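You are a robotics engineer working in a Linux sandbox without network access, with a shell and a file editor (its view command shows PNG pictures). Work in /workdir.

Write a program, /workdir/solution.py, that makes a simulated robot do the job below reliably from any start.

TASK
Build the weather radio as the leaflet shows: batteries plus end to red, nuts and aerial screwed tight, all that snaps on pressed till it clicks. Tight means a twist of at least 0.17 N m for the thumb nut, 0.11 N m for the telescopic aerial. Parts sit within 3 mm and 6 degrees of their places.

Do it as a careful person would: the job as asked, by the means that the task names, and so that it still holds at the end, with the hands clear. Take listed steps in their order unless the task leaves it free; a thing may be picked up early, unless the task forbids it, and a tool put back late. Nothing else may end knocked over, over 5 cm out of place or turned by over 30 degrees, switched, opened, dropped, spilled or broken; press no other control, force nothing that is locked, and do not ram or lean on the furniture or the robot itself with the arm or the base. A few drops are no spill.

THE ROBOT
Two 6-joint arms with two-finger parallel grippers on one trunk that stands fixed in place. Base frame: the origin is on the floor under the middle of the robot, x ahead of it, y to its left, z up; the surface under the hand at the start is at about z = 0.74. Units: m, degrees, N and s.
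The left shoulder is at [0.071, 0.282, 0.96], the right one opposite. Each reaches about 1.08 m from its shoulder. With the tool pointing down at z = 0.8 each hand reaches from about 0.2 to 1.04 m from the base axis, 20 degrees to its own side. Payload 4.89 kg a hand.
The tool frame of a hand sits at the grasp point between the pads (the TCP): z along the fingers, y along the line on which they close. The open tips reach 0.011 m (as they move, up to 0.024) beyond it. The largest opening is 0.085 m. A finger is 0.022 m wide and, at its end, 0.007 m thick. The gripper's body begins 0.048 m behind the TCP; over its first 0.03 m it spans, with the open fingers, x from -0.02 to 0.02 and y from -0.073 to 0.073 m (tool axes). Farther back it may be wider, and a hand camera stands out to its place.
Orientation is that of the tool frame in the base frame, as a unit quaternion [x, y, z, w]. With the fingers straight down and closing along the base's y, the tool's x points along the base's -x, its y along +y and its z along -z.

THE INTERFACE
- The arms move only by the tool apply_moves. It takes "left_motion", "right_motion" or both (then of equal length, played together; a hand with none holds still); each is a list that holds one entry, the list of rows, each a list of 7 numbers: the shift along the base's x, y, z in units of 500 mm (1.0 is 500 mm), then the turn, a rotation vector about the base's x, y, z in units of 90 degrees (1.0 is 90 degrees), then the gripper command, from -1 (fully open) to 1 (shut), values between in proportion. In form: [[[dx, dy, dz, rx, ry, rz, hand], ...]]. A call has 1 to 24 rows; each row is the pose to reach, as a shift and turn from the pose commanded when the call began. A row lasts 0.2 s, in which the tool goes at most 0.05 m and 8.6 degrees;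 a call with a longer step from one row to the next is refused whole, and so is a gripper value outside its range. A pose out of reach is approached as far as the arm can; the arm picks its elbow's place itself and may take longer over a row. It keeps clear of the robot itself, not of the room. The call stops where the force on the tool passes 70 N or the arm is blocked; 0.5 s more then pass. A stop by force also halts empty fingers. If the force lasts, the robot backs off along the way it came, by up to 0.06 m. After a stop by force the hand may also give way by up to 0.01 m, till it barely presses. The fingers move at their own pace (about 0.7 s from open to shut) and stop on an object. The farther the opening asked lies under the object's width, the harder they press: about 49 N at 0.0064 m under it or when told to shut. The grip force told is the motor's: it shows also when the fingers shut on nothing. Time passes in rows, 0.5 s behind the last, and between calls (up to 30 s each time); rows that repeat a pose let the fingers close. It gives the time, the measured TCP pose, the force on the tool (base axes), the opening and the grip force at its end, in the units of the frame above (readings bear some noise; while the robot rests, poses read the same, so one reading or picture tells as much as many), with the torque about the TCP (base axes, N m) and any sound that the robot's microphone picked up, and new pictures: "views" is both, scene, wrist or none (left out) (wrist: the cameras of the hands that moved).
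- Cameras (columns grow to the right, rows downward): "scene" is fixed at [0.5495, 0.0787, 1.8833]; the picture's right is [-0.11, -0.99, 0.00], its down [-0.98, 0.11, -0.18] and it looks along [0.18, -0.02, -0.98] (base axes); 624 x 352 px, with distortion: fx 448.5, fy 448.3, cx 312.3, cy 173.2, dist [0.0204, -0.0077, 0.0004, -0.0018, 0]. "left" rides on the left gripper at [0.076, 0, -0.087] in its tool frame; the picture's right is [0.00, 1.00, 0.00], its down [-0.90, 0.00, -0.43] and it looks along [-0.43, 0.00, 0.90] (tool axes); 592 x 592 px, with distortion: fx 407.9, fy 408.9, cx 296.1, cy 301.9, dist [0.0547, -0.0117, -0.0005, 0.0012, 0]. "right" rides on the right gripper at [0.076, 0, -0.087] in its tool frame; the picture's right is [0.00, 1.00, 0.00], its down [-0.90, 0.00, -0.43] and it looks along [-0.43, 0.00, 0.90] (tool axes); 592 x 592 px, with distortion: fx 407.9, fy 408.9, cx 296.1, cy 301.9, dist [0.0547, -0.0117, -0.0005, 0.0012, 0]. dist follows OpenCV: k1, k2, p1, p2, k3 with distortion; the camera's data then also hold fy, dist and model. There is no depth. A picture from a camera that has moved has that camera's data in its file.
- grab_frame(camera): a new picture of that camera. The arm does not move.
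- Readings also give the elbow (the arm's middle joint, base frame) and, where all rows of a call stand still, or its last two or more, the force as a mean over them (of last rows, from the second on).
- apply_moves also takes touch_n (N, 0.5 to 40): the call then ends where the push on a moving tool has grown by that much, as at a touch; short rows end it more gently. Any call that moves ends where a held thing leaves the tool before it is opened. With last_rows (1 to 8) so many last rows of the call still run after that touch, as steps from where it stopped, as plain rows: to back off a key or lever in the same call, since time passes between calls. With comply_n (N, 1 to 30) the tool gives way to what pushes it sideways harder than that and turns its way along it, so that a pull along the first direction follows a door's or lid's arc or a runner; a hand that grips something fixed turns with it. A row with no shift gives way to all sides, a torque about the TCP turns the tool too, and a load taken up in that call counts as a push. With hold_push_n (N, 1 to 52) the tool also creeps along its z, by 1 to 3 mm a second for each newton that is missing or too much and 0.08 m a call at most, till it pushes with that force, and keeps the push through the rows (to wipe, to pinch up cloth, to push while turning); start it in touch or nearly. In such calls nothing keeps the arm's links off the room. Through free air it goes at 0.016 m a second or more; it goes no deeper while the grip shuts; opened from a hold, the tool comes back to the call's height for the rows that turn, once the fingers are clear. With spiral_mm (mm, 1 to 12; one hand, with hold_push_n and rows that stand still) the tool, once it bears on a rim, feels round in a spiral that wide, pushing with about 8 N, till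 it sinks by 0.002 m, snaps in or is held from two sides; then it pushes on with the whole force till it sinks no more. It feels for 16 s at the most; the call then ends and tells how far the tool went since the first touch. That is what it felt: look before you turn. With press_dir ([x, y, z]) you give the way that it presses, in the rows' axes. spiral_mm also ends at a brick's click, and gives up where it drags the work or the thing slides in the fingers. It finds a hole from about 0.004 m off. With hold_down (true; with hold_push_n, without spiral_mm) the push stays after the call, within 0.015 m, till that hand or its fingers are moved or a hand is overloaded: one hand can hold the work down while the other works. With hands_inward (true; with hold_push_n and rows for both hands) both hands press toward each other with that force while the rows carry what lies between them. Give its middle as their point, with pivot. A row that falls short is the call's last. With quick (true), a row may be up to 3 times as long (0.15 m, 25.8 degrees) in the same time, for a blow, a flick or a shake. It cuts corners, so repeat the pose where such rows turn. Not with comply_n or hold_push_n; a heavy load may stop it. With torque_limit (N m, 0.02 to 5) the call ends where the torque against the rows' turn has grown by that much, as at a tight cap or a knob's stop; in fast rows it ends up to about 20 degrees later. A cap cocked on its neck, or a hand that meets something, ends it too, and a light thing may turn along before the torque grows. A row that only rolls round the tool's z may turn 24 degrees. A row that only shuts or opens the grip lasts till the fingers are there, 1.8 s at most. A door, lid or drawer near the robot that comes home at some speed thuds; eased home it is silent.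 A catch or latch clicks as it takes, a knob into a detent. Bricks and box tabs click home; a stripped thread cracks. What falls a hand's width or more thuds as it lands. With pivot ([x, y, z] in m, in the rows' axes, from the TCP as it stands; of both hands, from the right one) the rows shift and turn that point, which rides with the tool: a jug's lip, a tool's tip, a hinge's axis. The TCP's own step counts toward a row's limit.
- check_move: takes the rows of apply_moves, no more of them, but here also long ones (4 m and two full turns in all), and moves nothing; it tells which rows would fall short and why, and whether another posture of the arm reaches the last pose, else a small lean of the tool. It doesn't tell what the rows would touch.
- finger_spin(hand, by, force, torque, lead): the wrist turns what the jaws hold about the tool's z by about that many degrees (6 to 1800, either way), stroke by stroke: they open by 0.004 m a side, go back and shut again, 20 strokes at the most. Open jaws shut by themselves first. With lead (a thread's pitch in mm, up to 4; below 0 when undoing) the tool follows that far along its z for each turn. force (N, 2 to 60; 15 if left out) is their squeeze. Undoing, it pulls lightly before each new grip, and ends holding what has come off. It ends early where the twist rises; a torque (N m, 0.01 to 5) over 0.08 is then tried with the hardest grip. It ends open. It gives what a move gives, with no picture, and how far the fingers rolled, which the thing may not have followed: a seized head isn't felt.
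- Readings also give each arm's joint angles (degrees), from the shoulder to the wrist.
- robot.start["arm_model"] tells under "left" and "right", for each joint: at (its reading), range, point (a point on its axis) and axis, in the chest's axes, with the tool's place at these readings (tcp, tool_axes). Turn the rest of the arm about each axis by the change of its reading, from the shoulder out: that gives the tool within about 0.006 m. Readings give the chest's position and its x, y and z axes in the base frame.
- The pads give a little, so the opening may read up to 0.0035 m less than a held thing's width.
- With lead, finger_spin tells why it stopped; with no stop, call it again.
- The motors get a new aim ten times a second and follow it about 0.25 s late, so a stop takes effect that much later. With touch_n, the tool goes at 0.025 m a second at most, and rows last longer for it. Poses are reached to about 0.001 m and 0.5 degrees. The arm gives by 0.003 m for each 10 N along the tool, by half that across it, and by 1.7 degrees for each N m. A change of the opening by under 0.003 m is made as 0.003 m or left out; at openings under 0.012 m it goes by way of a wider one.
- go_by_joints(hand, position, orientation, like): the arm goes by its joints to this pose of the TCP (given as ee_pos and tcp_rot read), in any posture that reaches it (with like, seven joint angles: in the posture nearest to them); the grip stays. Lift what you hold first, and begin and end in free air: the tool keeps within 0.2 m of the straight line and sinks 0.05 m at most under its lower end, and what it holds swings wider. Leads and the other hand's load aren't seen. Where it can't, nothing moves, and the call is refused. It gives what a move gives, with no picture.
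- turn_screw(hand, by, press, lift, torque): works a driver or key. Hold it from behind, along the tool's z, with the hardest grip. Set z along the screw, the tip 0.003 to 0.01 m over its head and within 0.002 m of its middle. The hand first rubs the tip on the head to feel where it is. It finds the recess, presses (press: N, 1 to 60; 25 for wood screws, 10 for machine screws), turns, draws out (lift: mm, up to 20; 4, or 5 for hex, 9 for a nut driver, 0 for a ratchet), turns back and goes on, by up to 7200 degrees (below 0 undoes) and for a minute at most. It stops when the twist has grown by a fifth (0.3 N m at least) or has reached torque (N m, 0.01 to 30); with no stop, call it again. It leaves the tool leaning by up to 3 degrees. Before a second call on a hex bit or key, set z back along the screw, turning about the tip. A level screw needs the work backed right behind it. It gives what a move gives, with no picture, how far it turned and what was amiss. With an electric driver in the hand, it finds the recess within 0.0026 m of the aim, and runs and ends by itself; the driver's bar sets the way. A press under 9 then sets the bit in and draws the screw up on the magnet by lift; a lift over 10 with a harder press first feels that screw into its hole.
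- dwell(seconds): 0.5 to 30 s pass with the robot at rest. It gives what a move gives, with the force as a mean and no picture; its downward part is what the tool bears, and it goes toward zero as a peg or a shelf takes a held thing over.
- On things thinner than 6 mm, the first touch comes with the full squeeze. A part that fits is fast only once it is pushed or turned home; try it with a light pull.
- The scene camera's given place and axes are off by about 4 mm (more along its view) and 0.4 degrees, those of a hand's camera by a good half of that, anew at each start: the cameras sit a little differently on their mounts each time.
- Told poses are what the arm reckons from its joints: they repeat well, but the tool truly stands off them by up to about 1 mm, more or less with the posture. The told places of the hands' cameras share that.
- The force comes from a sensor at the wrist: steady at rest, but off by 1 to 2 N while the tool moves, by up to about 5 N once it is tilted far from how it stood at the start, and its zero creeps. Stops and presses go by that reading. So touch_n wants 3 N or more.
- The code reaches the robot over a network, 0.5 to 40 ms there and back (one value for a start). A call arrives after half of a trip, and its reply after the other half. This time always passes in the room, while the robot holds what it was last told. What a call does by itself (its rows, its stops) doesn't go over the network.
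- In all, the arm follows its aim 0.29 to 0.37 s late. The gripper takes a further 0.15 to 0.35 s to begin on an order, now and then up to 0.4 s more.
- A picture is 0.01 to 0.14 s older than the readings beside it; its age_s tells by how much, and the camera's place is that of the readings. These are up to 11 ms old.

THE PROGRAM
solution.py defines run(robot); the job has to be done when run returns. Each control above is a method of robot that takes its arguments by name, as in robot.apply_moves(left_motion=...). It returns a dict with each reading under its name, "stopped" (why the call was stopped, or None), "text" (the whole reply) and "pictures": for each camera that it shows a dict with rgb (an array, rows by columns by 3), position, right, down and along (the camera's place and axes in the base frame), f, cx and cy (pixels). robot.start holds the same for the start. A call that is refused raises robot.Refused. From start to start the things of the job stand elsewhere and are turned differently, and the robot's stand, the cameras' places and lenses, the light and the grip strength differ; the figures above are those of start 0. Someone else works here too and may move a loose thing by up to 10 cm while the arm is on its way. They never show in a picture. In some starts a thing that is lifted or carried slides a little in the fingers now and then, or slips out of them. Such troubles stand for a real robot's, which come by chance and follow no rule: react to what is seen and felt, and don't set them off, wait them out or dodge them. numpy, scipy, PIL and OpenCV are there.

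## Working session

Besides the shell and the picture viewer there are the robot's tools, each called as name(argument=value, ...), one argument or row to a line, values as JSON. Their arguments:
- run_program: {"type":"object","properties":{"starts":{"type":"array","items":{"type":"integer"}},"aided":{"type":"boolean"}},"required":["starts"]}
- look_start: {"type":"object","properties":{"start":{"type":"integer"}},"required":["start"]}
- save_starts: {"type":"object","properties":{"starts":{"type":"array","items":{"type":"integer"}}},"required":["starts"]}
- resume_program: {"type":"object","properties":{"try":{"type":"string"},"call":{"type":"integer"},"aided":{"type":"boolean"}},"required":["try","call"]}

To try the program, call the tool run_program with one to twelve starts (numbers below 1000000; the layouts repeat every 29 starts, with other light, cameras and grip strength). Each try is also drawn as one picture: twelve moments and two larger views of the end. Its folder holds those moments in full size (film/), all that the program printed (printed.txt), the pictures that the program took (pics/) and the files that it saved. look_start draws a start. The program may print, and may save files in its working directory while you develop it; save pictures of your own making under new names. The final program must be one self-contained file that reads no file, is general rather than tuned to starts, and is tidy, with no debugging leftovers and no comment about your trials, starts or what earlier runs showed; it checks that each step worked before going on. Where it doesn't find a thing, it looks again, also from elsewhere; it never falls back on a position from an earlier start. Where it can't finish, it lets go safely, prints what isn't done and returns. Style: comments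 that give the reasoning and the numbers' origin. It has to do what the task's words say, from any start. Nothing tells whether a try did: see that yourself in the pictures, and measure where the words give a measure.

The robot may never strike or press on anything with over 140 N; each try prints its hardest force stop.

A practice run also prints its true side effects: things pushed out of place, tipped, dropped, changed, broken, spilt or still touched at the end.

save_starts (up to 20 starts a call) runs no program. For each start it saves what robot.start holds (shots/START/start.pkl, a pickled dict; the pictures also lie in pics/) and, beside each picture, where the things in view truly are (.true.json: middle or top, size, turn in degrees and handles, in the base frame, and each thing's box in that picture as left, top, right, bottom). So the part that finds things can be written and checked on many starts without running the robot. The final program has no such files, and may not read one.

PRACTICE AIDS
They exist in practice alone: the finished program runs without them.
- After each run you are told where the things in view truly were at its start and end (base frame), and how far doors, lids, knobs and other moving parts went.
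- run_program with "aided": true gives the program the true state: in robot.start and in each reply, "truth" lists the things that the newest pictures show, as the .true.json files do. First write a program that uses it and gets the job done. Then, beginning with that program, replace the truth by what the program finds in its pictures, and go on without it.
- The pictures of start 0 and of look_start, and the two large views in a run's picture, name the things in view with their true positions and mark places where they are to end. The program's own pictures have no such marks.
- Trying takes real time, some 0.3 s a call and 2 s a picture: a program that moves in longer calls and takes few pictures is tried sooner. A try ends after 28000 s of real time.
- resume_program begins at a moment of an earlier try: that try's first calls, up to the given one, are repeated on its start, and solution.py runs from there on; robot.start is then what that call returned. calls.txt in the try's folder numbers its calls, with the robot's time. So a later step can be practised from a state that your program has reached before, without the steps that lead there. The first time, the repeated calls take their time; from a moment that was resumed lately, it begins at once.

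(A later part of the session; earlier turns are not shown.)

```bash
cd /workdir; cat src/i_plan.py src/j_eyes.py
```

```text
# ---------------------------------------------------------------------------------------------
# Planning grips and ways
# ---------------------------------------------------------------------------------------------

GAPS = (0.022, 0.014, 0.008)                  # how much wider than a thing the fingers open, if there is room
LIFT, STEEPEST = 0.03, 70                     # a part is first lifted straight up so far; a hand leans so far at most
HANDLING = 1.5                                # the cost of one more pick, in the units of strain()

Hold = collections.namedtuple('Hold', 'cost arm grip tool opening')


def strain(arm, tools, lift, steepest):
    """How awkward tool poses are (inf: the hand can't come to them, or can't lift from them). Fingers straight down
    cost nothing, a lean of 40 degrees costs 1, and so do pads that stand 12 degrees out of level."""
    joints, spare = arm.solve(tools)
    for other in (raised(tools, lift), backed(tools, LOOK)):
        spare = np.minimum(spare, arm.solve(other)[1])
    lean, tilt = np.degrees(np.arccos(np.clip(-tools[..., 2, 2], -1, 1))), np.degrees(np.arcsin(tools[..., 2, 1].clip(-1, 1)))
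    cost = (lean / 40) ** 2 + (tilt / 12) ** 2 + (joints[..., 5] / 5) ** 4 + 0.3 * np.exp(-np.abs(spare) / 0.008)
    cost += 5 * np.minimum(tools[..., 1, 3] * arm.out, 0) ** 2               # the other arm's side is its own
    return np.where((spare > 0.003) & (lean < steepest) & (np.abs(tilt) < 20), cost, np.inf)


def tightness(bench, arm, thing, T, tool, width, gaps=GAPS):
    """How tight it is for a hand that comes along its fingers and shuts them on a thing at a pose, as a cost
    (inf: there is no room), and how far the fingers are best opened."""
    best = (np.inf, None)
    shut = arm.spheres(tool, width)
    if (shut[:, 2] - shut[:, 3]).min() > TABLE + 0.5 * MM and bench.room(shut, thing).min() > 0.5 * MM:
        for gap in gaps:
            opening, cost = min(width + gap, FULL_OPENING), 10 * (gaps[0] - gap)
            if cost < best[0]:
                coming = np.repeat(arm.spheres(tool, opening)[None], 5, 0)
                coming[..., :3] -= np.outer(np.linspace(0, 1, 5) ** 1.5 * LOOK, tool[:3, 2])[:, None]
                room = bench.room(coming, thing).min()
                own = (thing.shape.distance(carry(inverse(T), coming[0, :, :3])) - coming[0, :, 3]).min()
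                if min(room, own) > 0.5 * MM:
                    best = min(best, (cost + 0.6 * max(0, 1 - room / 0.008), opening))
    return best


def best_hold(bench, arm, thing, T, grip, lift=LIFT, steepest=STEEPEST, symmetries=None, gaps=GAPS):
    """The best of the alike ways for an arm to have a grip on a thing at a pose; it costs inf if there is none."""
    tools = T @ (thing.kind.symmetries if symmetries is None else symmetries) @ grip.tool
    costs = strain(arm, tools, lift, steepest) + grip.cost
    for hold in bench.jinxed:                 # what has failed once is likely to fail again
        costs += (hold.arm is arm) * (np.abs((tools - hold.tool) * (1, 1, 1, 30)).max((1, 2)) < 0.2)
    best = Hold(np.inf, arm, grip, None, None)
    for i in np.argsort(costs):
        if costs[i] < best.cost:
            cost, opening = tightness(bench, arm, thing, T, tools[i], grip.width, gaps)
            if costs[i] + cost < best.cost:
                best = Hold(costs[i] + cost, arm, grip, tools[i], opening)
    return best


def plan(bench, arms, thing, goals, spots=(), lift=LIFT, steepest=STEEPEST):
    """The cheapest way to bring a thing to one of the goals, if need be by way of spots where it changes hands
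    or grips: a list of (hold to take it, pose to bring it to, hold there), or None. It is a shortest path
    between poses and grips; only the links on the best path so far are checked for room."""
    poses = [thing.T, *goals, *spots]
    limits = np.array([(LIFT, STEEPEST)] + [(lift, steepest)] * len(goals) + [(LIFT, STEEPEST)] * len(spots))
    ways = list(itertools.product(arms, thing.kind.grips))
    alike = np.array(poses)[:, None] @ thing.kind.symmetries
    costs = np.array([strain(arm, alike @ grip.tool, LIFT, limits[:, 1:]).min(1) + grip.cost for arm, grip in ways]).T
    holds, n = {}, len(poses)
    while goals:
        graph = np.full((n + len(ways),) * 2, np.inf)
        graph[:n, n:] = costs + HANDLING / 2
        total, before = csgraph.dijkstra(csgraph.csgraph_from_dense(graph, null_value=np.inf), directed=False,
                                         indices=0, return_predecessors=True)
        path = [1 + int(total[1:1 + len(goals)].argmin())]
        if total[path[0]] == np.inf:
            return None
        while path[0]:
            path.insert(0, before[path[0]])
        links = [(min(pair), max(pair) - n) for pair in zip(path, path[1:])]
        unchecked = [link for link in links if link not in holds]
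        if not unchecked:
            return [(holds[take], poses[put[0]], holds[put]) for take, put in zip(links[::2], links[1::2])]
        for p, w in unchecked:
            holds[p, w] = best_hold(bench, ways[w][0], thing, poses[p], ways[w][1], *limits[p])
            costs[p, w] = holds[p, w].cost
    return None


def plan_seating(bench, arms, thing, step):
    """Looks for spots only if no single grip does it at a low cost."""
    seat = raised(bench.one('chassis').T @ step.seat, step.above)
    legs = plan(bench, arms, thing, [seat], (), HOVER, step.steepest)
    if legs and legs[0][0].cost + legs[0][2].cost < HANDLING:
        return legs
    return plan(bench, arms, thing, [seat], bench.spots(thing, seat[:3, 3]), HOVER, step.steepest)


def route(bench, arm, goal):
    """Ways that lead the hand and its load to a pose, each to be ended before the next: the lowest arch
    that keeps 15 mm from everything (4 at a pinch), or near its ends as much as these allow. None if there is none."""
    def spheres(T):
        load = carry(T @ arm.in_hand, arm.load.shape.block) if arm.load else np.zeros((0, 3))
        return np.r_[arm.spheres(T, max(arm.opening, arm.asked)), np.c_[load, np.zeros(len(load))]]

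    def over(T, level):
        """The pose lifted till its lowest point is on a level, and drawn in as far as the arm's reach asks."""
        lowest = (spheres(T)[:, 2] - spheres(T)[:, 3]).min()
        T, inward = raised(T, max(0, level - lowest)), pose(0.005 * unit((arm.base - T[:3, 3]) * (1, 1, 0)))
        for _ in range(40):
            if arm.reaches(T):
                break
            T = inward @ T
        return T

    # A thing may have been moved since it was last seen, so longer ways keep above all loose parts.
    far = np.linalg.norm(goal[:2, 3] - arm.T[:2, 3]) > 0.05
    levels = TABLE + np.array([0, 0.06, 0.08, 0.1, 0.13, 0.16, 0.2, 0.25, 0.3])[int(far):]
    for margin, level in itertools.product((0.015, 0.004), levels):
        stops = [arm.T, over(arm.T, level), over(goal, level), goal]
        if not all(arm.reaches(T, 0) for T in stops[1:]):
            continue
        ways = [arm.sweep(A, B) for A, B in zip(stops, stops[1:]) if not np.allclose(A, B, atol=1e-5)]
        rows = np.array([spheres(T) for T in [arm.T] + sum(ways, [])])
        rows = np.concatenate([np.linspace(a, b, 4, endpoint=False) for a, b in zip(rows, rows[1:])] + [rows[-1:]])
        room = np.minimum(bench.room(rows, arm.load), rows[..., 2] - rows[..., 3] - TABLE)
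        needed = np.min([room[end] + 0.15 * np.linalg.norm((rows - rows[end])[..., :2], axis=2) for end in (0, -1)], 0)
        if (room >= np.minimum(margin, 0.6 * needed - MM)).all():
            return ways
    return None


def within_reach(arms, chassis, steps, spare):
    """Whether the seats of steps can be worked on from straight above, for each of some poses of the chassis."""
    tcp = np.array([step.seat[:3, 3] + (step.kind.grips[0].tool[2, 3] * step.seat[2, 2] + step.above + LOOK) * Z for step in steps])
    tools = np.tile(FINGERS_DOWN, (len(chassis), len(tcp), 1, 1))
    tools[..., :3, 3] = np.array([carry(T, tcp) for T in chassis])
    return np.any([arm.reaches(tools, spare) for arm in arms], 0).all(1)


def plan_chassis(bench, arms, steps):
    """The nearest place within reach to slide the chassis to: its poses on the way, and the parts in that way."""
    chassis = bench.one('chassis')
    twists = np.array([(-x, y, 0, 0, 0, np.radians(turn)) for x in np.arange(0, 0.25, 0.01)
                       for y in np.arange(-0.2, 0.21, 0.02) for turn in (0, -12, 12, -24, 24, -45, 45)])
    effort = np.linalg.norm(twists * (1, 1, 0, 0, 0, 0.2), axis=1)
    places = [twisted(chassis.T, twist, chassis.middle) for twist in twists]
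    good = within_reach(arms, places, steps, 0.007)
    effort += 0.06 * ~within_reach(arms, places, steps, 0.013)               # pushes can shift it by some millimetres
    loose = [thing for thing in bench.things if thing.kind.grips and thing.seat is None and thing.kind.name != 'aerial']
    free = bench.on_top & (bench.clutter[0] > 0.012) & ~ndimage.binary_dilation(
        bench.footprint(bench.bodies(*bench.radio(), *loose)), iterations=2)
    # The fingers need 2 cm between a part and the chassis' wall.
    margins = [ndimage.distance_transform_edt(~bench.footprint([(t.shape, t.T)])) * bench.grid.cell < 0.02 for t in loose]
    under = bench.footprint([(chassis.shape, chassis.T)])
    best = (np.inf, None, None)
    for i in np.argsort(effort):
        if good[i] and effort[i] < best[0]:
            way = [twisted(chassis.T, twists[i] * s, chassis.middle) for s in np.linspace(0, 1, 5)]
            swept = bench.footprint([(chassis.shape, T) for T in way]) & ~under
            blocking = [thing for thing, margin in zip(loose, margins) if (margin & swept).any()]
            cost = effort[i] + sum(0.05 + 25 * thing.shape.radius ** 2 for thing in blocking)
            if cost < best[0] and free[swept].all():
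                best = (cost, way, blocking)
    return best[1:]


# ---------------------------------------------------------------------------------------------
# Getting about and looking
# ---------------------------------------------------------------------------------------------

EYE = np.array([0.076, 0, -0.087])            # the hand camera's place in the tool frame
GAZE = spin(Y, -13.5)[:3, 2]                  # and the middle of what it sees beside the fingers
PRESENT = 0.35                                # close up, a thing in its place shows more of its edges than this
DRIFT = [0.003, 0.003, 1e-4, 1e-4, 1e-4, 0.02]            # leeway of the radio from one step to the next
BETWEEN_PADS = [0.004, 0.0010, 0.004, 0.02, 0.15, 0.02]   # and of a load, along the tool's axes
SLIDES = [(7, 0, 0), (-7, 0, 0), (0, 7, 0), (0, 0, 15), (0, 0, -15)]      # where else to seek a load: mm, mm, degrees

# Points on the top for each arm to look at; together the views cover all that the arms can reach.
SURVEY = {'left': [(0.7, 0.36), (0.98, 0.36), (0.98, 0.1), (0.7, 0.1)],
          'right': [(0.7, -0.4), (0.9, -0.64), (0.98, -0.4), (0.98, -0.14), (0.7, -0.14)]}


def gap(A, B, shape):
    """How far a shape's corners lie apart at two poses, at most."""
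    return np.linalg.norm(carry(A, shape.corners) - carry(B, shape.corners), axis=2).max()


def best_fit(fits):
    return max(fits, key=lambda found: np.nan_to_num(found[1]))


class Looker:
    """Keeps the bench up to date with what the hand cameras see."""

    def __init__(self, robot):
        self.bench, self.sounds = Bench(), []
        self.arms = [Arm(robot, side, self.sounds) for side in ('left', 'right')]
        self.searches = 0

    @property
    def chassis(self):
        return self.bench.one('chassis')

    def go(self, arm, goal):
        ways = route(self.bench, arm, goal)
        if ways is None:
            raise Mishap(f'the {arm.side} hand has no free way')
        if not all(arm.follow(way) for way in ways) or np.linalg.norm((arm.T - goal)[:3, 3]) > 0.01:
            raise Mishap(f'the {arm.side} hand was held up on its way')

    def park(self, arm):
        if np.linalg.norm((arm.T - arm.home)[:3, 3]) > 0.01:
            self.go(arm, arm.home)

    def travel(self, arm, goal):
        """Only one arm is over the top at a time, so they can't meet or hide things from each other."""
        self.park(self.arms[arm is self.arms[0]])
        self.go(arm, goal)

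    def look(self, arm):
        arm.follow([arm.T], views='wrist')                # the still row lets the arm come to rest
        return View(arm.pictures[arm.side], arm, self.bench)

    def viewpoint(self, arm, target, distance, lean, roll):
        """A free pose to see a point from, as near to the wish as the arm's reach allows; None if there is none."""
        heading = np.degrees(np.arctan2(*(target - arm.base)[1::-1]))
        for farther, steeper in itertools.product((0, 0.05, 0.1, 0.15), range(lean, 50, 5)):
            turn = tool_turn(heading, steeper, roll * arm.out)
            T = pose(target - carry(turn, EYE + (distance + farther) * GAZE)) @ turn
            if arm.reaches(T) and self.bench.room(arm.spheres(T, FULL_OPENING)).min() > 0.015:
                return T
        return None

    def look_at(self, arm, target, distance, lean=0, roll=0):
        """A list of the view of a point, empty if the arm can't get one."""
        arm.asked = FULL_OPENING
        T = self.viewpoint(arm, target, distance, lean, roll)
        if T is None or route(self.bench, arm, T) is None:
            return []
        self.travel(arm, T)
        return [self.look(arm)]

    def look_around(self, at):
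        """Views of a place from two sides, which tell heights. The sides differ from search to search, as a gleam
        can spoil a view."""
        arm, swing = self.arms[int(at[1] < 0)], (0, 50, -50)[self.searches % 3]
        return [view for roll in (-80, 80) for view in self.look_at(arm, np.r_[at[:2], TABLE + 0.01], 0.29, 0, roll + swing)]

    def survey(self):
        """Rolled by 150 degrees, the camera stands out beyond the hand, and its arm casts no shadow on what it sees."""
        views = []
        for arm in self.arms:
            own = [view for at in SURVEY[arm.side] for view in self.look_at(arm, np.r_[at, TABLE], 0.38, 15, 150)]
            arm.top_colour = np.median([view.patches[0][1] for view in own], 0)
            views += own
        return views

    def discover(self, kind, views, low, high, rests, fallen=False):
        """Takes in the likeliest thing of a kind between two corners, if it is likely enough."""
        bench, heights = self.bench, (0, 0.023, 0.046) if fallen else (0,)    # the chassis' floor and the panel too
        if kind.name == 'aerial' and bench.one('stand') and not fallen:
            heights = (0.008,)
        merit, thing = find(views, bench, kind, low, high, rests, TABLE + np.array(heights), fallen)
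        if merit < (0.6 * SURE if kind.name == 'chassis' else SURE):          # its fine detail is blurred from afar
            return None
        thing.fallen = fallen
        bench.add(thing)
        return thing

    def take_stock(self):
        """Finds the kit, and from three more views of the chassis each, how the cameras sit on the hands."""
        bench = self.bench
        bench.things.clear()
        views = self.survey()
        bench.measure(views)
        for kind in KINDS.values():
            low, high = bench.low - 0.01, bench.high + 0.01
            if kind.name == 'loudspeaker':                # the drawings on the leaflet could pass for small parts
                bench.carve(views)
            if kind.name == 'aerial' and bench.one('stand'):
                low, high = bench.one('stand').middle - 0.1, bench.one('stand').middle + 0.1
            for _ in range(kind.count):
                self.discover(kind, views, low, high, kind.rests[:1])
            if kind.name == 'chassis':
                chassis = self.chassis or self.search(kind)
                closer = [view for arm in self.arms[::-1] for wish in ((0.27, 15, 90), (0.27, 0, 0), (0.22, 15, -90))
                          for view in self.look_at(arm, chassis.middle, *wish)]
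                chassis.T, chassis.seat = calibrate(views + closer, self.arms, chassis.shape, chassis.T), np.eye(4)
        bench.carve(views + closer)

    def search(self, kind, last=None, fallen=False):
        """Looks for a thing of a kind where it was last, or else at whatever wasn't recognised; then everywhere."""
        self.searches += 1
        everywhere = [np.r_[x, y, TABLE] for y in np.arange(self.bench.high[1] - 0.1, -0.6, -0.2) for x in (0.7, 0.92)]
        if last is not None:
            everywhere.sort(key=lambda at: np.linalg.norm(at - last))
        for at in (self.bench.strays() if last is None else [last]) + everywhere:
            views = self.look_around(at)
            if fallen:                                    # it may have struck others
                self.recheck(views)
            thing = views and self.discover(kind, views, at - 0.16, at + 0.16, kind.rests, fallen)
            if thing:
                return thing
        raise Mishap(f'no {kind.name} was found')

    def recheck(self, views):
        """Fits the loose parts that the views show, and notes those that are gone."""
        for thing in self.bench.things:
            if thing.seat is None and thing.kind.grips and all(view.shows(view.project(thing.middle)) for view in views):
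                thing.lost = self.refit(thing, views) < PRESENT

    def fetch(self, kind):
        """The loose things of a kind; lost ones are sought first, as they may lie in the way."""
        for _ in range(5):
            for thing in [thing for thing in self.bench.things if thing.lost][:1]:
                self.bench.things.remove(thing)
                self.search(thing.kind, thing.middle, thing.fallen)
        return [thing for thing in self.bench.things if thing.kind is kind and thing.seat is None] or [self.search(kind)]

    def refit(self, thing, views, leeway=FLAT):
        """Fits a thing to views, and returns the share of its edges that they show. If that is small, the fit starts
        anew from all round. A loose battery is tried both ways."""
        others = neighbours(self.bench.bodies(thing), thing.shape, thing.T)
        starts = [thing.T] + [thing.T @ spin(X, 180)] * (thing.kind.name == 'battery' and thing.seat is None)
        T, share = best_fit(fit(views, thing.shape, T, leeway, others) for T in starts)
        if share < 1.3 * PRESENT:
            starts = [spin(Z, heading) @ mm(6, 0, 0) @ spin(Z, -heading) @ thing.T for heading in range(0, 360, 60)]
            T, share = best_fit([(T, 1.1 * share)] + [fit(views, thing.shape, T, leeway, others) for T in starts])
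        if share >= PRESENT:
            thing.T = T
        return share

    def confirm(self, thing, views):
        """Makes sure from close views that a thing lies as planned."""
        before = thing.T
        if self.refit(thing, views) < PRESENT:
            thing.lost = thing.seat is None
            raise Mishap(f'the {thing.kind.name} is not where it was')
        if gap(before, thing.T, thing.shape) > 0.008:
            raise Mishap(f'the {thing.kind.name} lies otherwise than planned')

    def follow_radio(self, views):
        """Pushes shift the radio by a millimetre or two, so it is fitted anew in each view of it."""
        if self.refit(self.chassis, views, DRIFT) < 0.5 * PRESENT:
            raise Mishap('the radio is not where it was')
        self.bench.place_radio(self.chassis.T)

    def relocate_radio(self):
        """Makes sure of the radio's place with empty hands, and seeks it if it has been moved."""
        bench, chassis = self.bench, self.chassis
        if self.refit(chassis, self.look_around(chassis.middle), DRIFT) < PRESENT:
            radio = bench.radio()
            bench.things = [thing for thing in bench.things if thing not in radio]
            try:
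                found = self.search(chassis.kind, chassis.middle)
                bench.things.remove(found)
                chassis.T = found.T
            finally:
                bench.things = radio + bench.things
        bench.place_radio(chassis.T)

    def sight_load(self, arm, view, in_hand):
        """Fits the load in the tool frame. It can slide and swing between the pads, but not move across them."""
        others = [(finger_shape(arm.opening), arm.T)] + neighbours(self.bench.bodies(arm.load), arm.load.shape, arm.load.T, 0.1)
        T, share = fit([view], arm.load.shape, arm.T @ in_hand, BETWEEN_PADS, others, (14, 9, 5, 3, 3), axes=arm.T[:3, :3])
        return inverse(arm.T) @ T, share

    def note_load(self, arm, view):
        """Notes how a load looks before it is lifted. The jaws have centred it, so if it seems to lie to one side,
        the camera's mount is off by that much, up to 1 mm; a good half of that is mended each time."""
        seen, share = self.sight_load(arm, view, arm.in_hand)
        aside = carry(seen - arm.in_hand, arm.load.shape.middle)[1]
        mend = -0.6 * np.clip(aside, -MM, MM) * (share > PRESENT)
        arm.mount_error = arm.mount_error @ pose(mend * X)                    # the picture's right is the tool's y
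        arm.first_sight = arm.in_hand, pose(mend * Y) @ seen, share

    def follow_load(self, arm, view):
        """Compares the load's pose in the fingers with that seen before the lift; what the fit errs by drops out.
        One view tells distance badly, so a slide counts only if it shows across the picture."""
        nominal, first, first_share = arm.first_sight
        seen, share = self.sight_load(arm, view, first)
        if share < 0.7 * first_share:
            slides = [mm(x, 0, z) @ spin(Y, swing) @ first for x, z, swing in SLIDES]
            seen, share = best_fit([(seen, 1.15 * share)] + [self.sight_load(arm, view, T) for T in slides])
        edges = Outline(view, arm.load.shape, arm.T @ first).points
        shift = view.project(carry(arm.T @ seen, edges)) - view.project(carry(arm.T @ first, edges))
        slid = share > 0.25 and np.linalg.norm(shift, axis=1).mean() > 2.5
        arm.in_hand = seen @ inverse(first) @ nominal if slid else nominal
        arm.load.T = arm.T @ arm.in_hand
```

```bash
cd /workdir; cat src/k_job.py; cat dev/tail.py dev/R.py dev/L.sh dev/mk.py
```

```text
# ---------------------------------------------------------------------------------------------
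# Building
# ---------------------------------------------------------------------------------------------

AROUND = np.array([spin(Z, heading) for heading in range(0, 360, 15)])
PRESSES = (15, 25, 35, 45, 52)                # N; push fits take up to 45
# The aerial's rod slips in the fingers at about the twist asked for, so its knurled foot is taken from the side.
FOOT_GRIPS = [Grip(mm(0, 0, z) @ tool_turn(0, lean, 180), 0.0176) for z, lean in ((28, 50), (27, 55), (27, 62))]
STROKE = 30                                   # degrees


class Builder(Looker):
    tried = None                              # the hold that is being worked with
    doubt = False                             # about the radio's place

    @property
    def clicked(self):
        return self.sounds[-1:] == ['snap']

    def take(self, thing, hold):
        """Looks at the thing from 8 and from 3.5 cm, grips it, and checks its width."""
        arm, grasp, views = hold.arm, inverse(thing.T) @ hold.tool, []
        arm.asked, self.tried = hold.opening, hold
        self.travel(arm, backed(hold.tool, LOOK))
        for distance in (0.035, 0):
            views.append(self.look(arm))
            self.confirm(thing, views)
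            if not arm.move(backed(thing.T @ grasp, distance), 0.006, touch_n=6):
                raise Mishap(f'the fingers met something on their way to the {thing.kind.name}')
        arm.set_fingers(0)
        if not -0.005 < arm.opening - hold.grip.width < 0.0025:               # the pads give by up to 3.5 mm
            raise Mishap(f'the {thing.kind.name} is not in the fingers as planned')
        arm.load, arm.width, arm.in_hand = thing, hold.grip.width, inverse(hold.grip.tool)

    def pick(self, thing, hold):
        arm = hold.arm
        self.take(thing, hold)
        self.note_load(arm, self.look(arm))
        arm.move(raised(arm.T, LIFT), 0.008)
        thing.fallen = thing.stuck = False

    def put_down(self, hold):
        arm, thing, self.tried = hold.arm, hold.arm.load, hold
        place = hold.tool @ inverse(hold.grip.tool)
        self.travel(arm, raised(hold.tool, LIFT))
        self.follow_load(arm, self.look(arm))
        tool = place @ inverse(arm.in_hand)
        arm.move(raised(tool, LIFT))
        arm.feel(raised(tool, -0.004))
        if arm.T[2, 3] - tool[2, 3] > 0.005:
            raise Mishap(f'something lies where the {arm.load.kind.name} was to be put')
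        arm.let_go(hold.opening)
        thing.T = place

    def carry_over(self, thing, legs):
        take, _, put = legs[0]
        self.pick(thing, take)
        self.put_down(put)

    def slide_chassis(self, step):
        """Nuts and aerial can only be screwed with the fingers straight down, which the arms can't do far out.
        So the chassis is first brought to where that serves for all seats; later only if it has been moved."""
        bench, chassis, steps = self.bench, self.chassis, STEPS[STEPS.index(step):]
        needs = (steps, 0.006) if step is STEPS[0] else ([step], 0.003 if step.twist else -0.02)
        while not within_reach(self.arms, [chassis.T], *needs)[0]:
            way, blocking = plan_chassis(bench, self.arms, steps)
            if way is None:
                raise Mishap('there is no place within reach for the chassis')
            if blocking:
                thing = min(blocking, key=lambda thing: thing.shape.radius)
                spots = bench.spots(thing, way[-1][:3, 3], [(chassis.shape, T) for T in way])
                legs = plan(bench, self.arms, thing, spots)
                if not legs:
                    raise Mishap(f'the {thing.kind.name} can not be cleared out of the way of the chassis')
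                self.carry_over(thing, legs)
                continue
            legs = plan(bench, self.arms, chassis, way[-1:])
            if not legs:
                raise Mishap('the chassis can not be gripped')
            take, _, put = legs[0]
            self.take(chassis, take)
            take.arm.move(way[-1] @ take.grip.tool, 0.01)
            take.arm.let_go(put.opening)
            self.follow_radio([self.look(take.arm)])

    def lower(self, arm, tool, step):
        """Feels a part into its seat and pushes it home; True if it came down far enough."""
        def high():
            return arm.T[2, 3] - tool[2, 3]

        arm.move(raised(tool, HOVER))
        rest = arm.force
        if arm.move(raised(tool, 0.016), 0.006, touch_n=6):
            arm.feel(raised(tool, -0.003))
        if step.push:
            before = np.inf
            while before - high() > MM and high() > -MM:    # as long as it sinks
                before = high()
                arm.push(step.push)
            if high() > step.slack:
                arm.push(max(step.push, 8), spiral_mm=3)
        arm.ease(rest)
        return high() < step.slack

    def insert(self, thing, step, hold):
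        arm, chassis, self.tried = hold.arm, self.chassis, hold
        seat = inverse(chassis.T) @ hold.tool @ inverse(hold.grip.tool)
        for _ in range(3):
            self.travel(arm, raised(chassis.T @ seat @ inverse(arm.in_hand), HOVER))
            view = self.look(arm)
            self.follow_load(arm, view)
            self.follow_radio([view])
            if self.lower(arm, chassis.T @ seat @ inverse(arm.in_hand), step):
                arm.let_go(hold.opening)
                thing.seat, thing.proud = step.seat, step.above * (step.push > 0)
                if not step.push:                         # it drops the rest of the way
                    thing.T = raised(thing.T, -step.above)
                return
            arm.move(raised(arm.T, HOVER), 0.01)
        raise Mishap(f'the {thing.kind.name} does not go into its place')

    def inspect(self, thing, arm):
        """Checks in a picture that a part has stayed in its seat."""
        view = self.look(arm)
        T, share = fit([view], thing.shape, thing.T, ASKEW, neighbours(self.bench.bodies(thing), thing.shape, thing.T))
        if share < 0.2:
            self.give_up_seat(thing, 'is not in its place')
        self.bench.place_radio(self.chassis.T)

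    @staticmethod
    def give_up_seat(thing, why):
        thing.seat, thing.lost, thing.fallen = None, True, True
        raise Mishap(f'the {thing.kind.name} {why}')

    def hold_upright(self, thing, grips, gaps=GAPS):
        """The best hold on a seated part by one of the grips, which may be turned to any heading."""
        headings = inverse(pose(turn=thing.T[:3, :3])) @ AROUND
        hold = min((best_hold(self.bench, arm, thing, thing.T, grip, symmetries=headings, gaps=gaps)
                    for arm in self.arms for grip in grips),
                   key=lambda hold: hold.cost + 0.5 * np.linalg.norm((hold.arm.T - thing.T)[:2, 3]))
        if hold.cost == np.inf:
            raise Mishap(f'no hand can get at the {thing.kind.name}')
        return hold

    def approach(self, thing, hold):
        """Brings the hand close to a hold on a seated part, and returns that hold's pose as now seen."""
        grasp = inverse(thing.T) @ hold.tool
        hold.arm.asked, self.tried = hold.opening, hold
        self.travel(hold.arm, backed(hold.tool, HOVER))
        self.follow_radio([self.look(hold.arm)])
        return thing.T @ grasp

    def touch_top(self, thing, top):
        """Sets the shut fingertips on a part. Returns the arm, its force in free air, and the part's height
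        above where it should be."""
        above = 0.008
        tips = [Grip(mm(0, 0, top) @ raised(backed(tool_turn(0, lean, 180), tip_reach(0)), above), 0) for lean in (0, 12)]
        hold = self.hold_upright(thing, tips, gaps=[0])
        arm, tool = hold.arm, self.approach(thing, hold)
        arm.move(raised(tool, 0.004), 0.01)
        rest = arm.force
        if not arm.feel(raised(tool, -above - 0.008)):
            self.give_up_seat(thing, 'is not in its place')
        return arm, rest, arm.T[2, 3] - tool[2, 3] + above

    def press(self, thing, step):
        arm, rest, high = self.touch_top(thing, step.top)
        for force in PRESSES:
            if not self.clicked:
                arm.push(force)
        arm.ease(rest)
        arm.move(backed(arm.T, LOOK), 0.02)
        if not self.clicked:
            thing.seat, thing.stuck = None, True
            raise Mishap(f'the {thing.kind.name} does not click')
        thing.proud = 0.0

    def spin_down(self, thing, torque, turns):
        """Twirls a part down its thread from above; True if the twist rose to the torque within so many turns."""
        hold = self.hold_upright(thing, thing.kind.grips[:1])
        arm, tool = hold.arm, self.approach(thing, hold)
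        if not arm.move(tool, 0.006, touch_n=6):
            raise Mishap(f'the fingers met something on their way to the {thing.kind.name}')
        for _ in range(turns):
            turns -= arm.twirl(min(1440, int(360 * turns)), torque) / 360
            if arm.stopped or turns < 0.3:
                break
        tight = 'rose to the torque' in arm.stopped
        arm.let_go(hold.opening)
        return tight

    def tighten_foot(self, thing, torque):
        """Turns the aerial clockwise by its foot, stroke by stroke, till two strokes running end at the torque."""
        strokes = [[best_hold(self.bench, arm, thing, thing.T, grip, symmetries=(heading @ spin(Z, -turn))[None])
                    for turn in (0, STROKE / 2, STROKE)] for arm in self.arms for grip in FOOT_GRIPS for heading in AROUND]
        holds = min(strokes, key=lambda holds: sum(hold.cost for hold in holds))
        if any(hold.cost == np.inf for hold in holds):
            raise Mishap('no hand can get at the foot of the aerial')
        arm, tool, stops = holds[0].arm, self.approach(thing, holds[0]), 0
        for _ in range(15):
            if not arm.move(tool, 0.006, touch_n=8):
                raise Mishap('the fingers met something on their way to the aerial')
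            arm.set_fingers(0)
            way = [twisted(arm.T, np.radians([0, 0, 0, 0, 0, -turn]), tool[:3, 3]) for turn in range(2, STROKE + 1, 2)]
            stops = 0 if arm.follow(way, torque_limit=torque) else stops + 1
            arm.set_fingers(holds[0].opening)
            if stops == 2:
                break
        arm.let_go(holds[0].opening)
        return stops == 2

    def screw(self, thing, step):
        """The twist aimed at lies well above the one asked for, as the wrist's reading is noisy."""
        if thing.kind.name == 'aerial':
            self.spin_down(thing, 0.07, 5)
            tight = self.tighten_foot(thing, step.twist + 0.1)
        else:
            tight = self.spin_down(thing, step.twist + 0.05, 8)
        if not tight:
            raise Mishap(f'the {thing.kind.name} does not get tight')
        arm, rest, high = self.touch_top(thing, thing.shape.high[2] / MM)
        arm.move(backed(arm.T, HOVER), 0.02)
        thing.proud = 0.0

    def place(self, step):
        """Brings the handiest part of a kind into its seat, changing grips on the way where that is needed."""
        for _ in range(5):
            things = self.fetch(step.kind)
            for thing in things:
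                if step.holds(inverse(self.chassis.T) @ thing.T) and not thing.stuck:         # it fell right into place
                    thing.seat, thing.proud = step.seat, step.above * (step.push > 0)
                    return
            plans = [(plan_seating(self.bench, self.arms, thing, step), thing) for thing in things]
            plans = [(legs, thing) for legs, thing in plans if legs]
            if not plans:
                self.recheck(self.look_around(things[0].middle))
                raise Mishap(f'no hand can bring the {step.kind.name} to its place')
            legs, thing = min(plans, key=lambda p: sum(take.cost + put.cost + HANDLING for take, _, put in p[0]))
            if len(legs) == 1:
                take, _, put = legs[0]
                self.pick(thing, take)
                self.insert(thing, step, put)
                self.inspect(thing, put.arm)
                return
            self.carry_over(thing, legs)
        raise Mishap(f'the {step.kind.name} does not come to lie as it can be fitted')

    def work(self, step):
        """Does what is still missing of a step."""
        def part():
            return next((thing for thing in self.bench.things if thing.seat is step.seat), None)

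        if not part():
            self.slide_chassis(step)
            self.place(step)
        thing = part()
        if step.top and not self.clicked:
            self.press(thing, step)
        if step.twist:
            self.screw(thing, step)
        if step.kind.name in ('panel', 'lid'):            # from now on the radio is known by their edges
            self.bench.things.remove(thing)
            shape = self.chassis.shape = self.chassis.shape.joined(thing.shape, step.seat[:3, 3])
            self.chassis.kind = Kind('chassis', shape, HANDLE_GRIPS)
        self.sounds.clear()

    def recover(self):
        """Frees the hands: a load is put down on a free spot, and empty fingers open a little and draw back."""
        for arm in self.arms:
            if arm.load and arm.load.seat is None:
                thing, grip = arm.load, Grip(inverse(arm.in_hand), arm.width)
                holds = [best_hold(self.bench, arm, thing, T, grip) for T in self.bench.spots(thing, thing.middle)]
                hold = min(holds, key=lambda hold: hold.cost, default=None)
                if hold and hold.cost < np.inf:
                    self.put_down(hold)
            elif arm.T[2, 3] < TABLE + 0.1:
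                arm.let_go(max(arm.asked, arm.opening + 0.008 * (arm.opening > 0.002)))
        if self.doubt:
            self.relocate_radio()

    def attempt(self, action, *arguments):
        """Tries an action till it works, some times; False if it doesn't."""
        for retry in range(8):
            try:
                if retry:
                    self.recover()
                action(*arguments)
                return True
            except Mishap as mishap:
                print(f'Trouble: {mishap}.')
                self.bench.jinxed += [self.tried] if self.tried else []
                self.tried = None
                self.doubt = 'radio' in str(mishap) or 'into its place' in str(mishap)
        return False

    def leave(self):
        for arm in self.arms:
            self.park(arm)


def run(robot):
    builder, left = Builder(robot), list(STEPS)
    if builder.attempt(builder.take_stock):
        while left and builder.attempt(builder.work, left[0]):
            left.pop(0)
    if left:
        builder.attempt(builder.recover)
    builder.attempt(builder.leave)
    print('Not done: ' + ', '.join(step.kind.name for step in left) if left else 'The radio is built.')


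# ============================ development logging (not part of the final file) ============================
import pickle as _pk, time as _tm, traceback as _tb
_S = dict(n=0, t=0.0, truth=None, f=None)
_TRUE = {'chassis': 'radio chassis', 'panel': 'radio panel', 'lid': 'battery lid', 'battery': 'radio battery', 'aerial': 'telescopic aerial',
         'crank': 'winding crank', 'bulb': 'alert lamp', 'cap': 'lamp dome', 'stand': 'parts rest', 'tray': 'battery rest'}
import builtins as _bi
def _p(*a):
    with open('dev.txt', 'a') as f: _bi.print(f"[{_S['n']}]", *a, file=f)
def print(*a):
    _p(*a)
    if not str(a[0]).startswith('Trouble'): _bi.print(*a)
def _r(v, k=1): return str(np.round(np.asarray(v, float), k).tolist()).replace(',', '')
def _rel(A, B, about=np.zeros(3), axes=np.eye(3)):
    return f"{_r((carry(B, about) - carry(A, about)) @ axes * 1000)}{_r(turn_between(A, B) @ axes)}"
def _true(t):
    c = [x for x in _S['truth'] or () if x['name'] == _TRUE.get(t.kind.name, t.kind.name)]
    if not c: return ''
    x = min(c, key=lambda x: np.linalg.norm(np.array(x['centre']) - t.middle))
    return f" TRUE-me {_r((np.array(x['centre']) - t.middle) * 1000, 0)} yaw {x['yaw']} tilt {x['tilt']} z {x['foot_top_z']}"
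class _Rec:
    def __init__(s, robot):
        s.r, s.start, s.Refused = robot, robot.start, robot.Refused
        s.dump('start', {}, robot.start)
    def dump(s, name, kw, r):
        if _S['f'] is None: return
        d = dict(r); d['pictures'] = {c: {k: v for k, v in p.items() if k != 'rgb'} for c, p in (r.get('pictures') or {}).items()}
        _pk.dump((name, kw, d), _S['f']); _S['f'].flush()
    def __getattr__(s, name):
        def call(**kw):
            r = getattr(s.r, name)(**kw); _S['n'] += 1; _S['t'] = r.get('time_s', _S['t'])
            if r.get('pictures') and r.get('truth') is not None: _S['truth'] = r['truth']
            s.dump(name, kw, r)
            side = kw.get('hand') or ('left' if 'left_motion' in kw else 'right')
            odd = [l[:230].replace('the left tool went since the first touch', 'went').replace('the right tool went since the first touch', 'went').replace('the twist at the wrist', 'twist') for l in r['text'].split('\n') if l and 'joints allow' not in l and not l.startswith(('time_s', 'left_', 'right_', 'chest', 'strokes', 'picture'))]
            odd = ['touch' if 'as much as was asked' in l else l for l in odd]
            opts = {k[:6]: round(v, 2) for k, v in kw.items() if not k.endswith('motion') and k not in ('views', 'press_dir', 'hand', 'force', 'lead')}
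            if odd or 'hold_push_n' in kw or 'torque_limit' in kw:
                _p('   ', side[0], name[:6], opts, 'at', _r(np.array(r[side + '_ee_pos']) * 1000), 'F', _r(r[side + '_force']), 'tz', r[side + '_wrist_torque'][2], 'w', r[side + '_grip_width'], '|', '; '.join(odd))
            return r
        return call
def _wrap(cls, name, before=None, after=None):
    f = getattr(cls, name)
    def g(s, *a, **k):
        m = before(s, *a, **k) if before else None
        r = f(s, *a, **k)
        if after: after(s, m, r, *a, **k)
        return r
    setattr(cls, name, g)
def _h(h): return f"{h.arm.side[0]} lean {angle(h.tool[:3, 2], -Z):.0f} w {h.grip.width * 1000:.0f} open {h.opening * 1000:.0f} cost {h.cost:.1f} at {_r(h.tool[:3, 3], 3)}"
_find, _fit = find, fit
def find(views, bench, kind, *a):
    r = _find(views, bench, kind, *a); _p('  find', kind.name, f'{r[0]:.2f}', '' if r[1] is None else _r(r[1].middle, 3) + _r(r[1].T[2, :3], 2) + _true(r[1])); return r
_wrap(Looker, 'refit', lambda s, t, *a: t.T, lambda s, T0, r, t, v, *a: _p('  refit', t.kind.name, len(v), f'share {r:.2f}', _rel(T0, t.T, t.shape.middle), _true(t) if t.kind.name != 'chassis' else ''))
_wrap(Looker, 'sight_load', None, lambda s, m, r, arm, v, H: _p('  sight', f'share {r[1]:.2f}', _rel(H, r[0], arm.load.shape.middle), _true(arm.load)))
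_wrap(Looker, 'follow_load', None, lambda s, m, r, arm, v: arm.in_hand is not arm.first_sight[0] and _p('  SLID', _rel(arm.first_sight[0], arm.in_hand, arm.load.shape.middle), _true(arm.load)))
_wrap(Looker, 'search', lambda s, k, *a: _p('SEARCH', k.name))
_wrap(Builder, 'take', lambda s, t, h: _p(' take', t.kind.name, _h(h)), lambda s, m, r, t, h: _p(f'  gripped {h.arm.opening * 1000:.1f} F', _r(h.arm.force)))
_wrap(Builder, 'put_down', lambda s, h: _p(' put_down', _h(h)))
_wrap(Builder, 'insert', lambda s, t, st, h: _p(' insert', t.kind.name, _h(h)))
_wrap(Builder, 'lower', None, lambda s, m, r, arm, tool, st: _p('  lowered', r, _rel(tool, arm.T, axes=s.chassis.T[:3, :3]), 'F', _r(arm.force), s.sounds))
_wrap(Builder, 'approach', lambda s, t, h: _p(' approach', t.kind.name, _h(h)))
_wrap(Builder, 'touch_top', None, lambda s, m, r, t, top: _p(f'  top high {r[2] * 1000:.1f} z {r[0].T[2, 3] * 1000:.1f}'))
_wrap(Arm, 'ease', None, lambda s, m, r, rest: _p(f'  eased z {s.T[2, 3] * 1000:.1f} F', _r(s.force - rest)))
def _insp(s, T0, r, t, arm):
    T, sh = _fit([_S['view']], t.shape, T0, ASKEW, neighbours(s.bench.bodies(t), t.shape, T0))
    _p('  inspect', t.kind.name, f'share {sh:.2f}', _rel(T0, T, t.shape.middle, s.chassis.T[:3, :3]), _true(t))
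_wrap(Builder, 'inspect', lambda s, t, arm: t.T, _insp)
def _snap(s, m, view, arm):
    _S['view'] = view; b = s.bench
    d = dict(n=_S['n'], side=arm.side, pic={k: v for k, v in arm.pictures[arm.side].items() if k != 'rgb'}, truth=_S['truth'], low=b.low, high=b.high, solids=s.chassis and s.chassis.shape.solids,
             things=[(t.kind.name, t.T, t.seat, t.lost, t.fallen) for t in b.things],
             arms=[dict({k: getattr(a, k) for k in ('T', 'opening', 'asked', 'mount_error', 'top_colour', 'in_hand', 'width', 'first_sight')}, load=a.load and b.things.index(a.load)) for a in s.arms])
    if _S.get('cl') is not b.clutter: _S['cl'] = b.clutter; d['clutter'] = (np.packbits(b.clutter == 0), b.foreign, b.on_top)
    with open('snaps.pkl', 'ab') as f: _pk.dump(d, f)
_wrap(Looker, 'look', None, _snap)
_wrap(Looker, 'relocate_radio', lambda s: _p('RELOCATE'))
def _step(s, st):
    _S['b'] = s; _p('STEP', STEPS.index(st), st.kind.name, f"cpu {_tm.process_time():.0f} t {_S['t']:.0f}")
_wrap(Builder, 'work', _step)
_wrap(Builder, 'recover', lambda s: _p('RECOVER'))
_run = run
def run(robot):
    _S['f'] = open('log.pkl', 'wb')
    if 'STOP_AT' in globals(): del STEPS[STOP_AT:]
    try: _run(_Rec(robot))
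    except Exception: _tb.print_exc(); print(_tb.format_exc())
    _p('END', f'cpu {_tm.process_time():.0f}')
# offline access to a run's snapshots
from lib import *
from PIL import Image
def stream(f):
    with open(f,'rb') as h:
        while True:
            try: yield pickle.load(h)
            except EOFError: return
class FR: pass
_c={}
def rd(start,run=None): return sorted(glob.glob(f'/workdir/runs/{run or "*"}_start{start}'))[-1]
def snaps(d):
    if d not in _c: _c[d]=list(stream(d+'/snaps.pkl'))
    return _c[d]
def state(d,n,clutter=True):
    """builder and view at the picture of call n (or the last one before)"""
    S=snaps(d); i=max(k for k,s in enumerate(S) if s['n']<=n); s=S[i]
    r=FR(); r.start=next(stream(d+'/log.pkl'))[2] if os.path.exists(d+'/log.pkl') else load(f"/workdir/shots/{int(d.split('start')[-1])%29}/start.pkl"); B=Builder(r); b=B.bench
    b.low,b.high=s['low'],s['high']
    if b.low is None: s2=next(x for x in S if x['low'] is not None); b.low,b.high=s2['low'],s2['high']
    c=[x['clutter'] for x in S[:i+1] if 'clutter' in x][-1]
    b.foreign,b.on_top=c[1],c[2]
    if clutter: b.clutter=ndimage.distance_transform_edt(np.unpackbits(c[0])[:b.clutter.size].reshape(b.clutter.shape)==0)*b.grid.cell; b.carved=True
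    for name,T,seat,lost,fallen in s['things']:
        t=Thing(KINDS[name],T); t.seat,t.lost,t.fallen=seat,lost,fallen; b.things.append(t)
        if seat is not None and name!='chassis': t.seat=min((st.seat for st in STEPS),key=lambda x:np.abs(x-seat).sum())
    if s['solids'] is not None and len(s['solids'])!=len(CHASSIS.solids):
        B.chassis.shape=CHASSIS.joined(PANEL,STEPS[7].seat[:3,3])
        if not b.one('lid'): B.chassis.shape=B.chassis.shape.joined(LID,STEPS[8].seat[:3,3])
    for a,x in zip(B.arms,s['arms']):
        a.__dict__.update(x); a.load=None if x['load'] is None else b.things[x['load']]
        if a.top_colour is None: a.top_colour=next(y['arms'][a.side=='right']['top_colour'] for y in S if y['arms'][a.side=='right']['top_colour'] is not None)
    B.truth=s['truth']
    return B,viewof(d,s,B)
def picfile(d,s):
    S=snaps(d); fs=sorted((f for f in glob.glob(d+'/pics/*.png') if not os.path.basename(f).startswith('000')),key=lambda f:int(os.path.basename(f).split('_')[0]))
    f=fs[[x['n'] for x in S].index(s['n'])]; assert s['side'] in f; return f
def viewof(d,s,B):
    if isinstance(s,int): s=[x for x in snaps(d) if x['n']<=s][-1]
    a=B.arms[s['side']=='right']; keep=a.T,a.opening; x=s['arms'][s['side']=='right']; a.T,a.opening=x['T'],x['opening']
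    v=View(dict(s['pic'],rgb=np.array(Image.open(picfile(d,s)).convert('RGB'))),a,B.bench); a.T,a.opening=keep; return v
def label(im,t): cv2.putText(im,str(t),(4,18),0,.6,(0,255,255),2); return im
if __name__=='__main__':
    # python R.py start:n[:name,...] ... -> sheet of pictures with the outlines of the named things
    ims=[]
    for spec in sys.argv[1:]:
        st,n,*names=spec.split(':'); d=rd(st); B,v=state(d,int(n),False)
        items=[(t.shape,t.T,B.bench.bodies(t)) for t in B.bench.things if names and any(t.kind.name.startswith(x) for x in names[0].split(','))]
        ims.append(label(draw(v,items,1 if len(sys.argv)>3 else 1.6),spec))
    sheet(ims,min(3,len(ims)))
#!/bin/bash
# L.sh start from to : trimmed log
f=$(ls -d /workdir/runs/*_start$1 | tail -1)/dev.txt
awk "/STEP $2 /{p=1} /STEP ${3:-99} /{p=0} p" $f | sed 's/ TRUE-me/ T/; s/ yaw.*tilt/ t/; s/ z \[0.*//; s/apply_ //; s/-0\.0\b/0/g; s/\b0\.0\b/0/g; s/the right tool went since the first touch/went/; s/the left tool went since the first touch/went/; s/share //; s/  */ /g' | cut -c1-${W:-170}
import sys,glob
s=''.join(open(f).read() for f in sorted(glob.glob('/workdir/src/[a-z]_*.py')))
if sys.argv[1:2]!=['final']: s+=open('/workdir/dev/tail.py').read()+'\n'.join(sys.argv[1:])+'\n'
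compile(s,'solution.py','exec'); open('/workdir/solution.py','w').write(s); print(len(s.splitlines()),'lines')
```

```bash
cd /workdir; ls runs | tail -30; f=runs/022_start95/dev.txt; ls runs/022_start95; grep -n "Trouble" runs/022_start*/dev.txt | cut -c1-150
```

```text
017_start43
017_start44
017_start45
017_start46
017_start47
017_start48
017_start49
017_start50
017_start51
017_start52
018_start53
018_start54
018_start55
018_start56
018_start57
019_start58
019_start60
020_start87
020_start88
020_start90
020_start92
020_start93
020_start95
021_start90
021_start92
021_start95
022_start87
022_start90
022_start92
022_start95
calls.txt
dev.txt
film
film.png
log.pkl
pics
printed.txt
snaps.pkl
solution.py
runs/022_start87/dev.txt:101:[147] Trouble: the battery slipped out of the fingers.
runs/022_start87/dev.txt:136:[195] Trouble: the battery is not where it was.
runs/022_start87/dev.txt:194:[279] Trouble: the lid does not click.
runs/022_start87/dev.txt:220:[311] Trouble: the lid does not click.
runs/022_start87/dev.txt:248:[344] Trouble: the lid does not click.
runs/022_start87/dev.txt:283:[387] Trouble: the lid does not click.
runs/022_start87/dev.txt:311:[418] Trouble: the lid does not click.
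runs/022_start87/dev.txt:338:[450] Trouble: the lid does not click.
runs/022_start87/dev.txt:366:[483] Trouble: the lid does not click.
runs/022_start87/dev.txt:393:[515] Trouble: the lid does not click.
runs/022_start92/dev.txt:207:[300] Trouble: the thumb nut slipped out of the fingers.
runs/022_start92/dev.txt:216:[308] Trouble: the thumb nut is not where it was.
runs/022_start92/dev.txt:226:[318] Trouble: the thumb nut is not in the fingers as planned.
runs/022_start92/dev.txt:262:[363] Trouble: the thumb nut does not get tight.
runs/022_start92/dev.txt:268:[369] Trouble: the thumb nut does not get tight.
runs/022_start92/dev.txt:274:[375] Trouble: the thumb nut does not get tight.
runs/022_start92/dev.txt:280:[381] Trouble: the thumb nut does not get tight.
runs/022_start92/dev.txt:286:[387] Trouble: the thumb nut does not get tight.
runs/022_start95/dev.txt:45:[72] Trouble: the loudspeaker is not in the fingers as planned.
runs/022_start95/dev.txt:50:[76] Trouble: the loudspeaker is not where it was.
runs/022_start95/dev.txt:129:[188] Trouble: the battery is not where it was.
runs/022_start95/dev.txt:269:[379] Trouble: the tuning knob does not go into its place.
runs/022_start95/dev.txt:278:[387] Trouble: the tuning knob is not where it was.
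```

```bash
cd /workdir; W=190 dev/L.sh 95 11 | sed -n 1,120p
```

```text
[345] STEP 11 tuning knob cpu 37 t 953
[345] take tuning knob l lean 0 w 34 open 56 cost 0 at [0.898 0.102 0.766]
[348] refit tuning knob 1 0.88 [-0.1 0.1 0][0 0 -0.2] T [0 0 1.0] t 0
[350] refit tuning knob 2 0.86 [-0.1 0.1 0][0 0 -2.8] T [0 0 1.0] t 0
[352] gripped 33.3 F [-0.4 -0.1 0.8]
[353] sight 0.72 [-3.7 0.2 2.2][0 4.6 0] T [1.0 0 1.0] t 0
[354] insert tuning knob l lean 0 w 34 open 56 cost 0 at [0.763 -0.091 0.815]
[357] sight 0.89 [3.1 0 -2.1][0 -4.0 0] T [0 -1.0 1.0] t 1
[357] SLID [3.2 0 -1.8][0 -4.0 0] T [1.0 -4.0 -1.0] t 1
[357] refit chassis 1 0.69 [-0.1 -0.4 0][0 0 -0.3] 
[360] l {'touch_': 4} at [764.8 -94.8 824.6] F [-0.2 -0.4 0.3] tz 0 w 0.0333 | touch
[361] l {'hold_p': 6} at [764.9 -94.7 824.6] F [-1.3 0.9 5.6] tz 0 w 0.0333 | 
[362] l {'hold_p': 8, 'spiral': 3} at [763.3 -90.5 815.5] F [-0.1 0 1.2] tz 0 w 0.0333 | went: [-0.0014, 0.0041, -0.0092]; stopped in row 6 (left hand): it sank and bears again, or is held f
[362] eased z 815.5 F [0.1 -0.1 1.6]
[362] lowered False [-4.4 -0.9 2.6][0 -1.5 -0.3] F [-0.1 0 1.2] []
[365] sight 0.90 [3.1 -0.2 -2.4][0 -4.3 0] T [2.0 -3.0 -1.0] t 4
[365] SLID [3.2 -0.2 -2.1][0 -4.3 0] T [2.0 -3.0 -1.0] t 4
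[365] refit chassis 1 0.66 [-0.2 0.1 0][0 0 0] 
[368] l {'touch_': 4} at [764.6 -94.3 824.4] F [-0.6 1.2 1.0] tz 0 w 0.0333 | touch
[369] l {'hold_p': 6} at [764.6 -94.3 824.3] F [-1.1 1.5 5.5] tz 0.01 w 0.0333 | 
[370] l {'hold_p': 8, 'spiral': 3} at [765.1 -91.6 815.3] F [-0.5 1.0 0.8] tz -0.01 w 0.0333 | went: [0.0005, 0.0031, -0.009]; stopped in row 6 (left hand): it sank and bears again, or is he
[370] eased z 815.3 F [-0.4 0.8 1.2]
[370] lowered False [-3.0 0.6 2.7][0 -1.0 -0.4] F [-0.5 1.0 0.8] []
[373] sight 0.88 [2.5 0 -7.0][0 -5.9 0] T [2.0 -4.0 4.0] t 4
[373] SLID [2.7 0 -6.6][0 -5.9 0] T [1.0 -3.0 0] t 4
[373] refit chassis 1 0.66 [0 0 0][0 0 0] 
[376] l {'touch_': 4} at [764.8 -93.7 818.8] F [0.1 0.6 0.8] tz 0.01 w 0.0333 | touch
[377] l {'hold_p': 6} at [765.0 -93.9 818.8] F [-0.2 1.8 7.1] tz -0.01 w 0.0333 | 
[378] l {'hold_p': 8, 'spiral': 3} at [763.9 -92.5 810.9] F [-0.6 1.2 0.9] tz -0.01 w 0.0333 | went: [-0.0011, 0.0015, -0.0079]; stopped in row 6 (left hand): it sank and bears again, or is 
[378] eased z 810.9 F [-0.5 1.1 1.2]
[378] lowered False [-1.8 -0.5 2.9][-0.3 -0.8 -0.1] F [-0.6 1.2 0.9] []
[379] Trouble: the tuning knob does not go into its place.
[379] RECOVER
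[379] RELOCATE
[384] refit chassis 2 0.73 [0.2 -0.1 0][0 0 0.1] 
[384] STEP 11 tuning knob cpu 39 t 1039
[384] take tuning knob l lean 6 w 34 open 56 cost 0 at [0.445 0.45 1.056]
[386] l {} at [437.0 450.0 1136.0] F [-0.7 -0.6 -0.6] tz -0.02 w 0.056 | heard: thud, thud
[387] l {} at [437.1 449.8 1136.4] F [0 -0.5 -0.7] tz -0.02 w 0.056 | heard: thud
[387] refit tuning knob 1 0.06 [0 0 0][0 0 0] T [-342.0 -685.0 -1106.0] t 115 z [-0.004, 0.041]
[387] Trouble: the tuning knob is not where it was.
[387] RECOVER
[387] STEP 11 tuning knob cpu 39 t 1045
[387] SEARCH tuning knob
[389] Traceback (most recent call last):
 File "solution.py", line 1830, in run
 try: _run(_Rec(robot))
 ~~~~^^^^^^^^^^^^^
 File "solution.py", line 1738, in run
 while left and builder.attempt(builder.work, left[0]):
 ~~~~~~~~~~~~~~~^^^^^^^^^^^^^^^^^^^^^^^
 File "solution.py", line 1721, in attempt
 action(*arguments)
 ~~~~~~^^^^^^^^^^^^
 File "solution.py", line 1790, in g
 r = f(s, *a, **k)
 File "solution.py", line 1689, in work
 self.place(step)
 ~~~~~~~~~~^^^^^^
 File "solution.py", line 1662, in place
 things = self.fetch(step.kind)
 File "solution.py", line 1360, in fetch
 self.search(thing.kind, thing.middle, thing.fallen)
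 ~~~~~~~~~~~^^^^^^^^^^^^^^^^^^^^^^^^^^^^^^^^^^^^^^^^
 File "solution.py", line 1790, in g
 r = f(s, *a, **k)
 File "solution.py", line 1341, in search
 views = self.look_around(at)
 File "solution.py", line 1290, in look_around
 return [view for roll in (-80, 80) for view in self.look_at(arm, np.r_[at[:2], TABLE + 0.01], 0.29, 0, roll + swing)]
 ~~~~~~~~~~~~^^^^^^^^^^^^^^^^^^^^^^^^^^^^^^^^^^^^^^^^^^^^^^^^^^^^^^^^^
 File "solution.py", line 1284, in look_at
 return [self.look(arm)]
 ~~~~~~~~~^^^^^
 File "solution.py", line 1791, in g
 if after: after(s, m, r, *a, **k)
 ~~~~~^^^^^^^^^^^^^^^^^^
 File "solution.py", line 1817, in _snap
 arms=[dict({k: getattr(a, k) for k in ('T', 'opening', 'asked', 'mount_error', 'top_colour', 'in_hand', 'width', 'first_sight')}, load=a.load and b.things.index(a.load)) for a in s.arms])
 ~~~~~~~~~~~~~~^^^^^^^^
ValueError: <<run_path>.Thing object at 0x7f99e51aa4e0> is not in list

[389] END cpu 39
```

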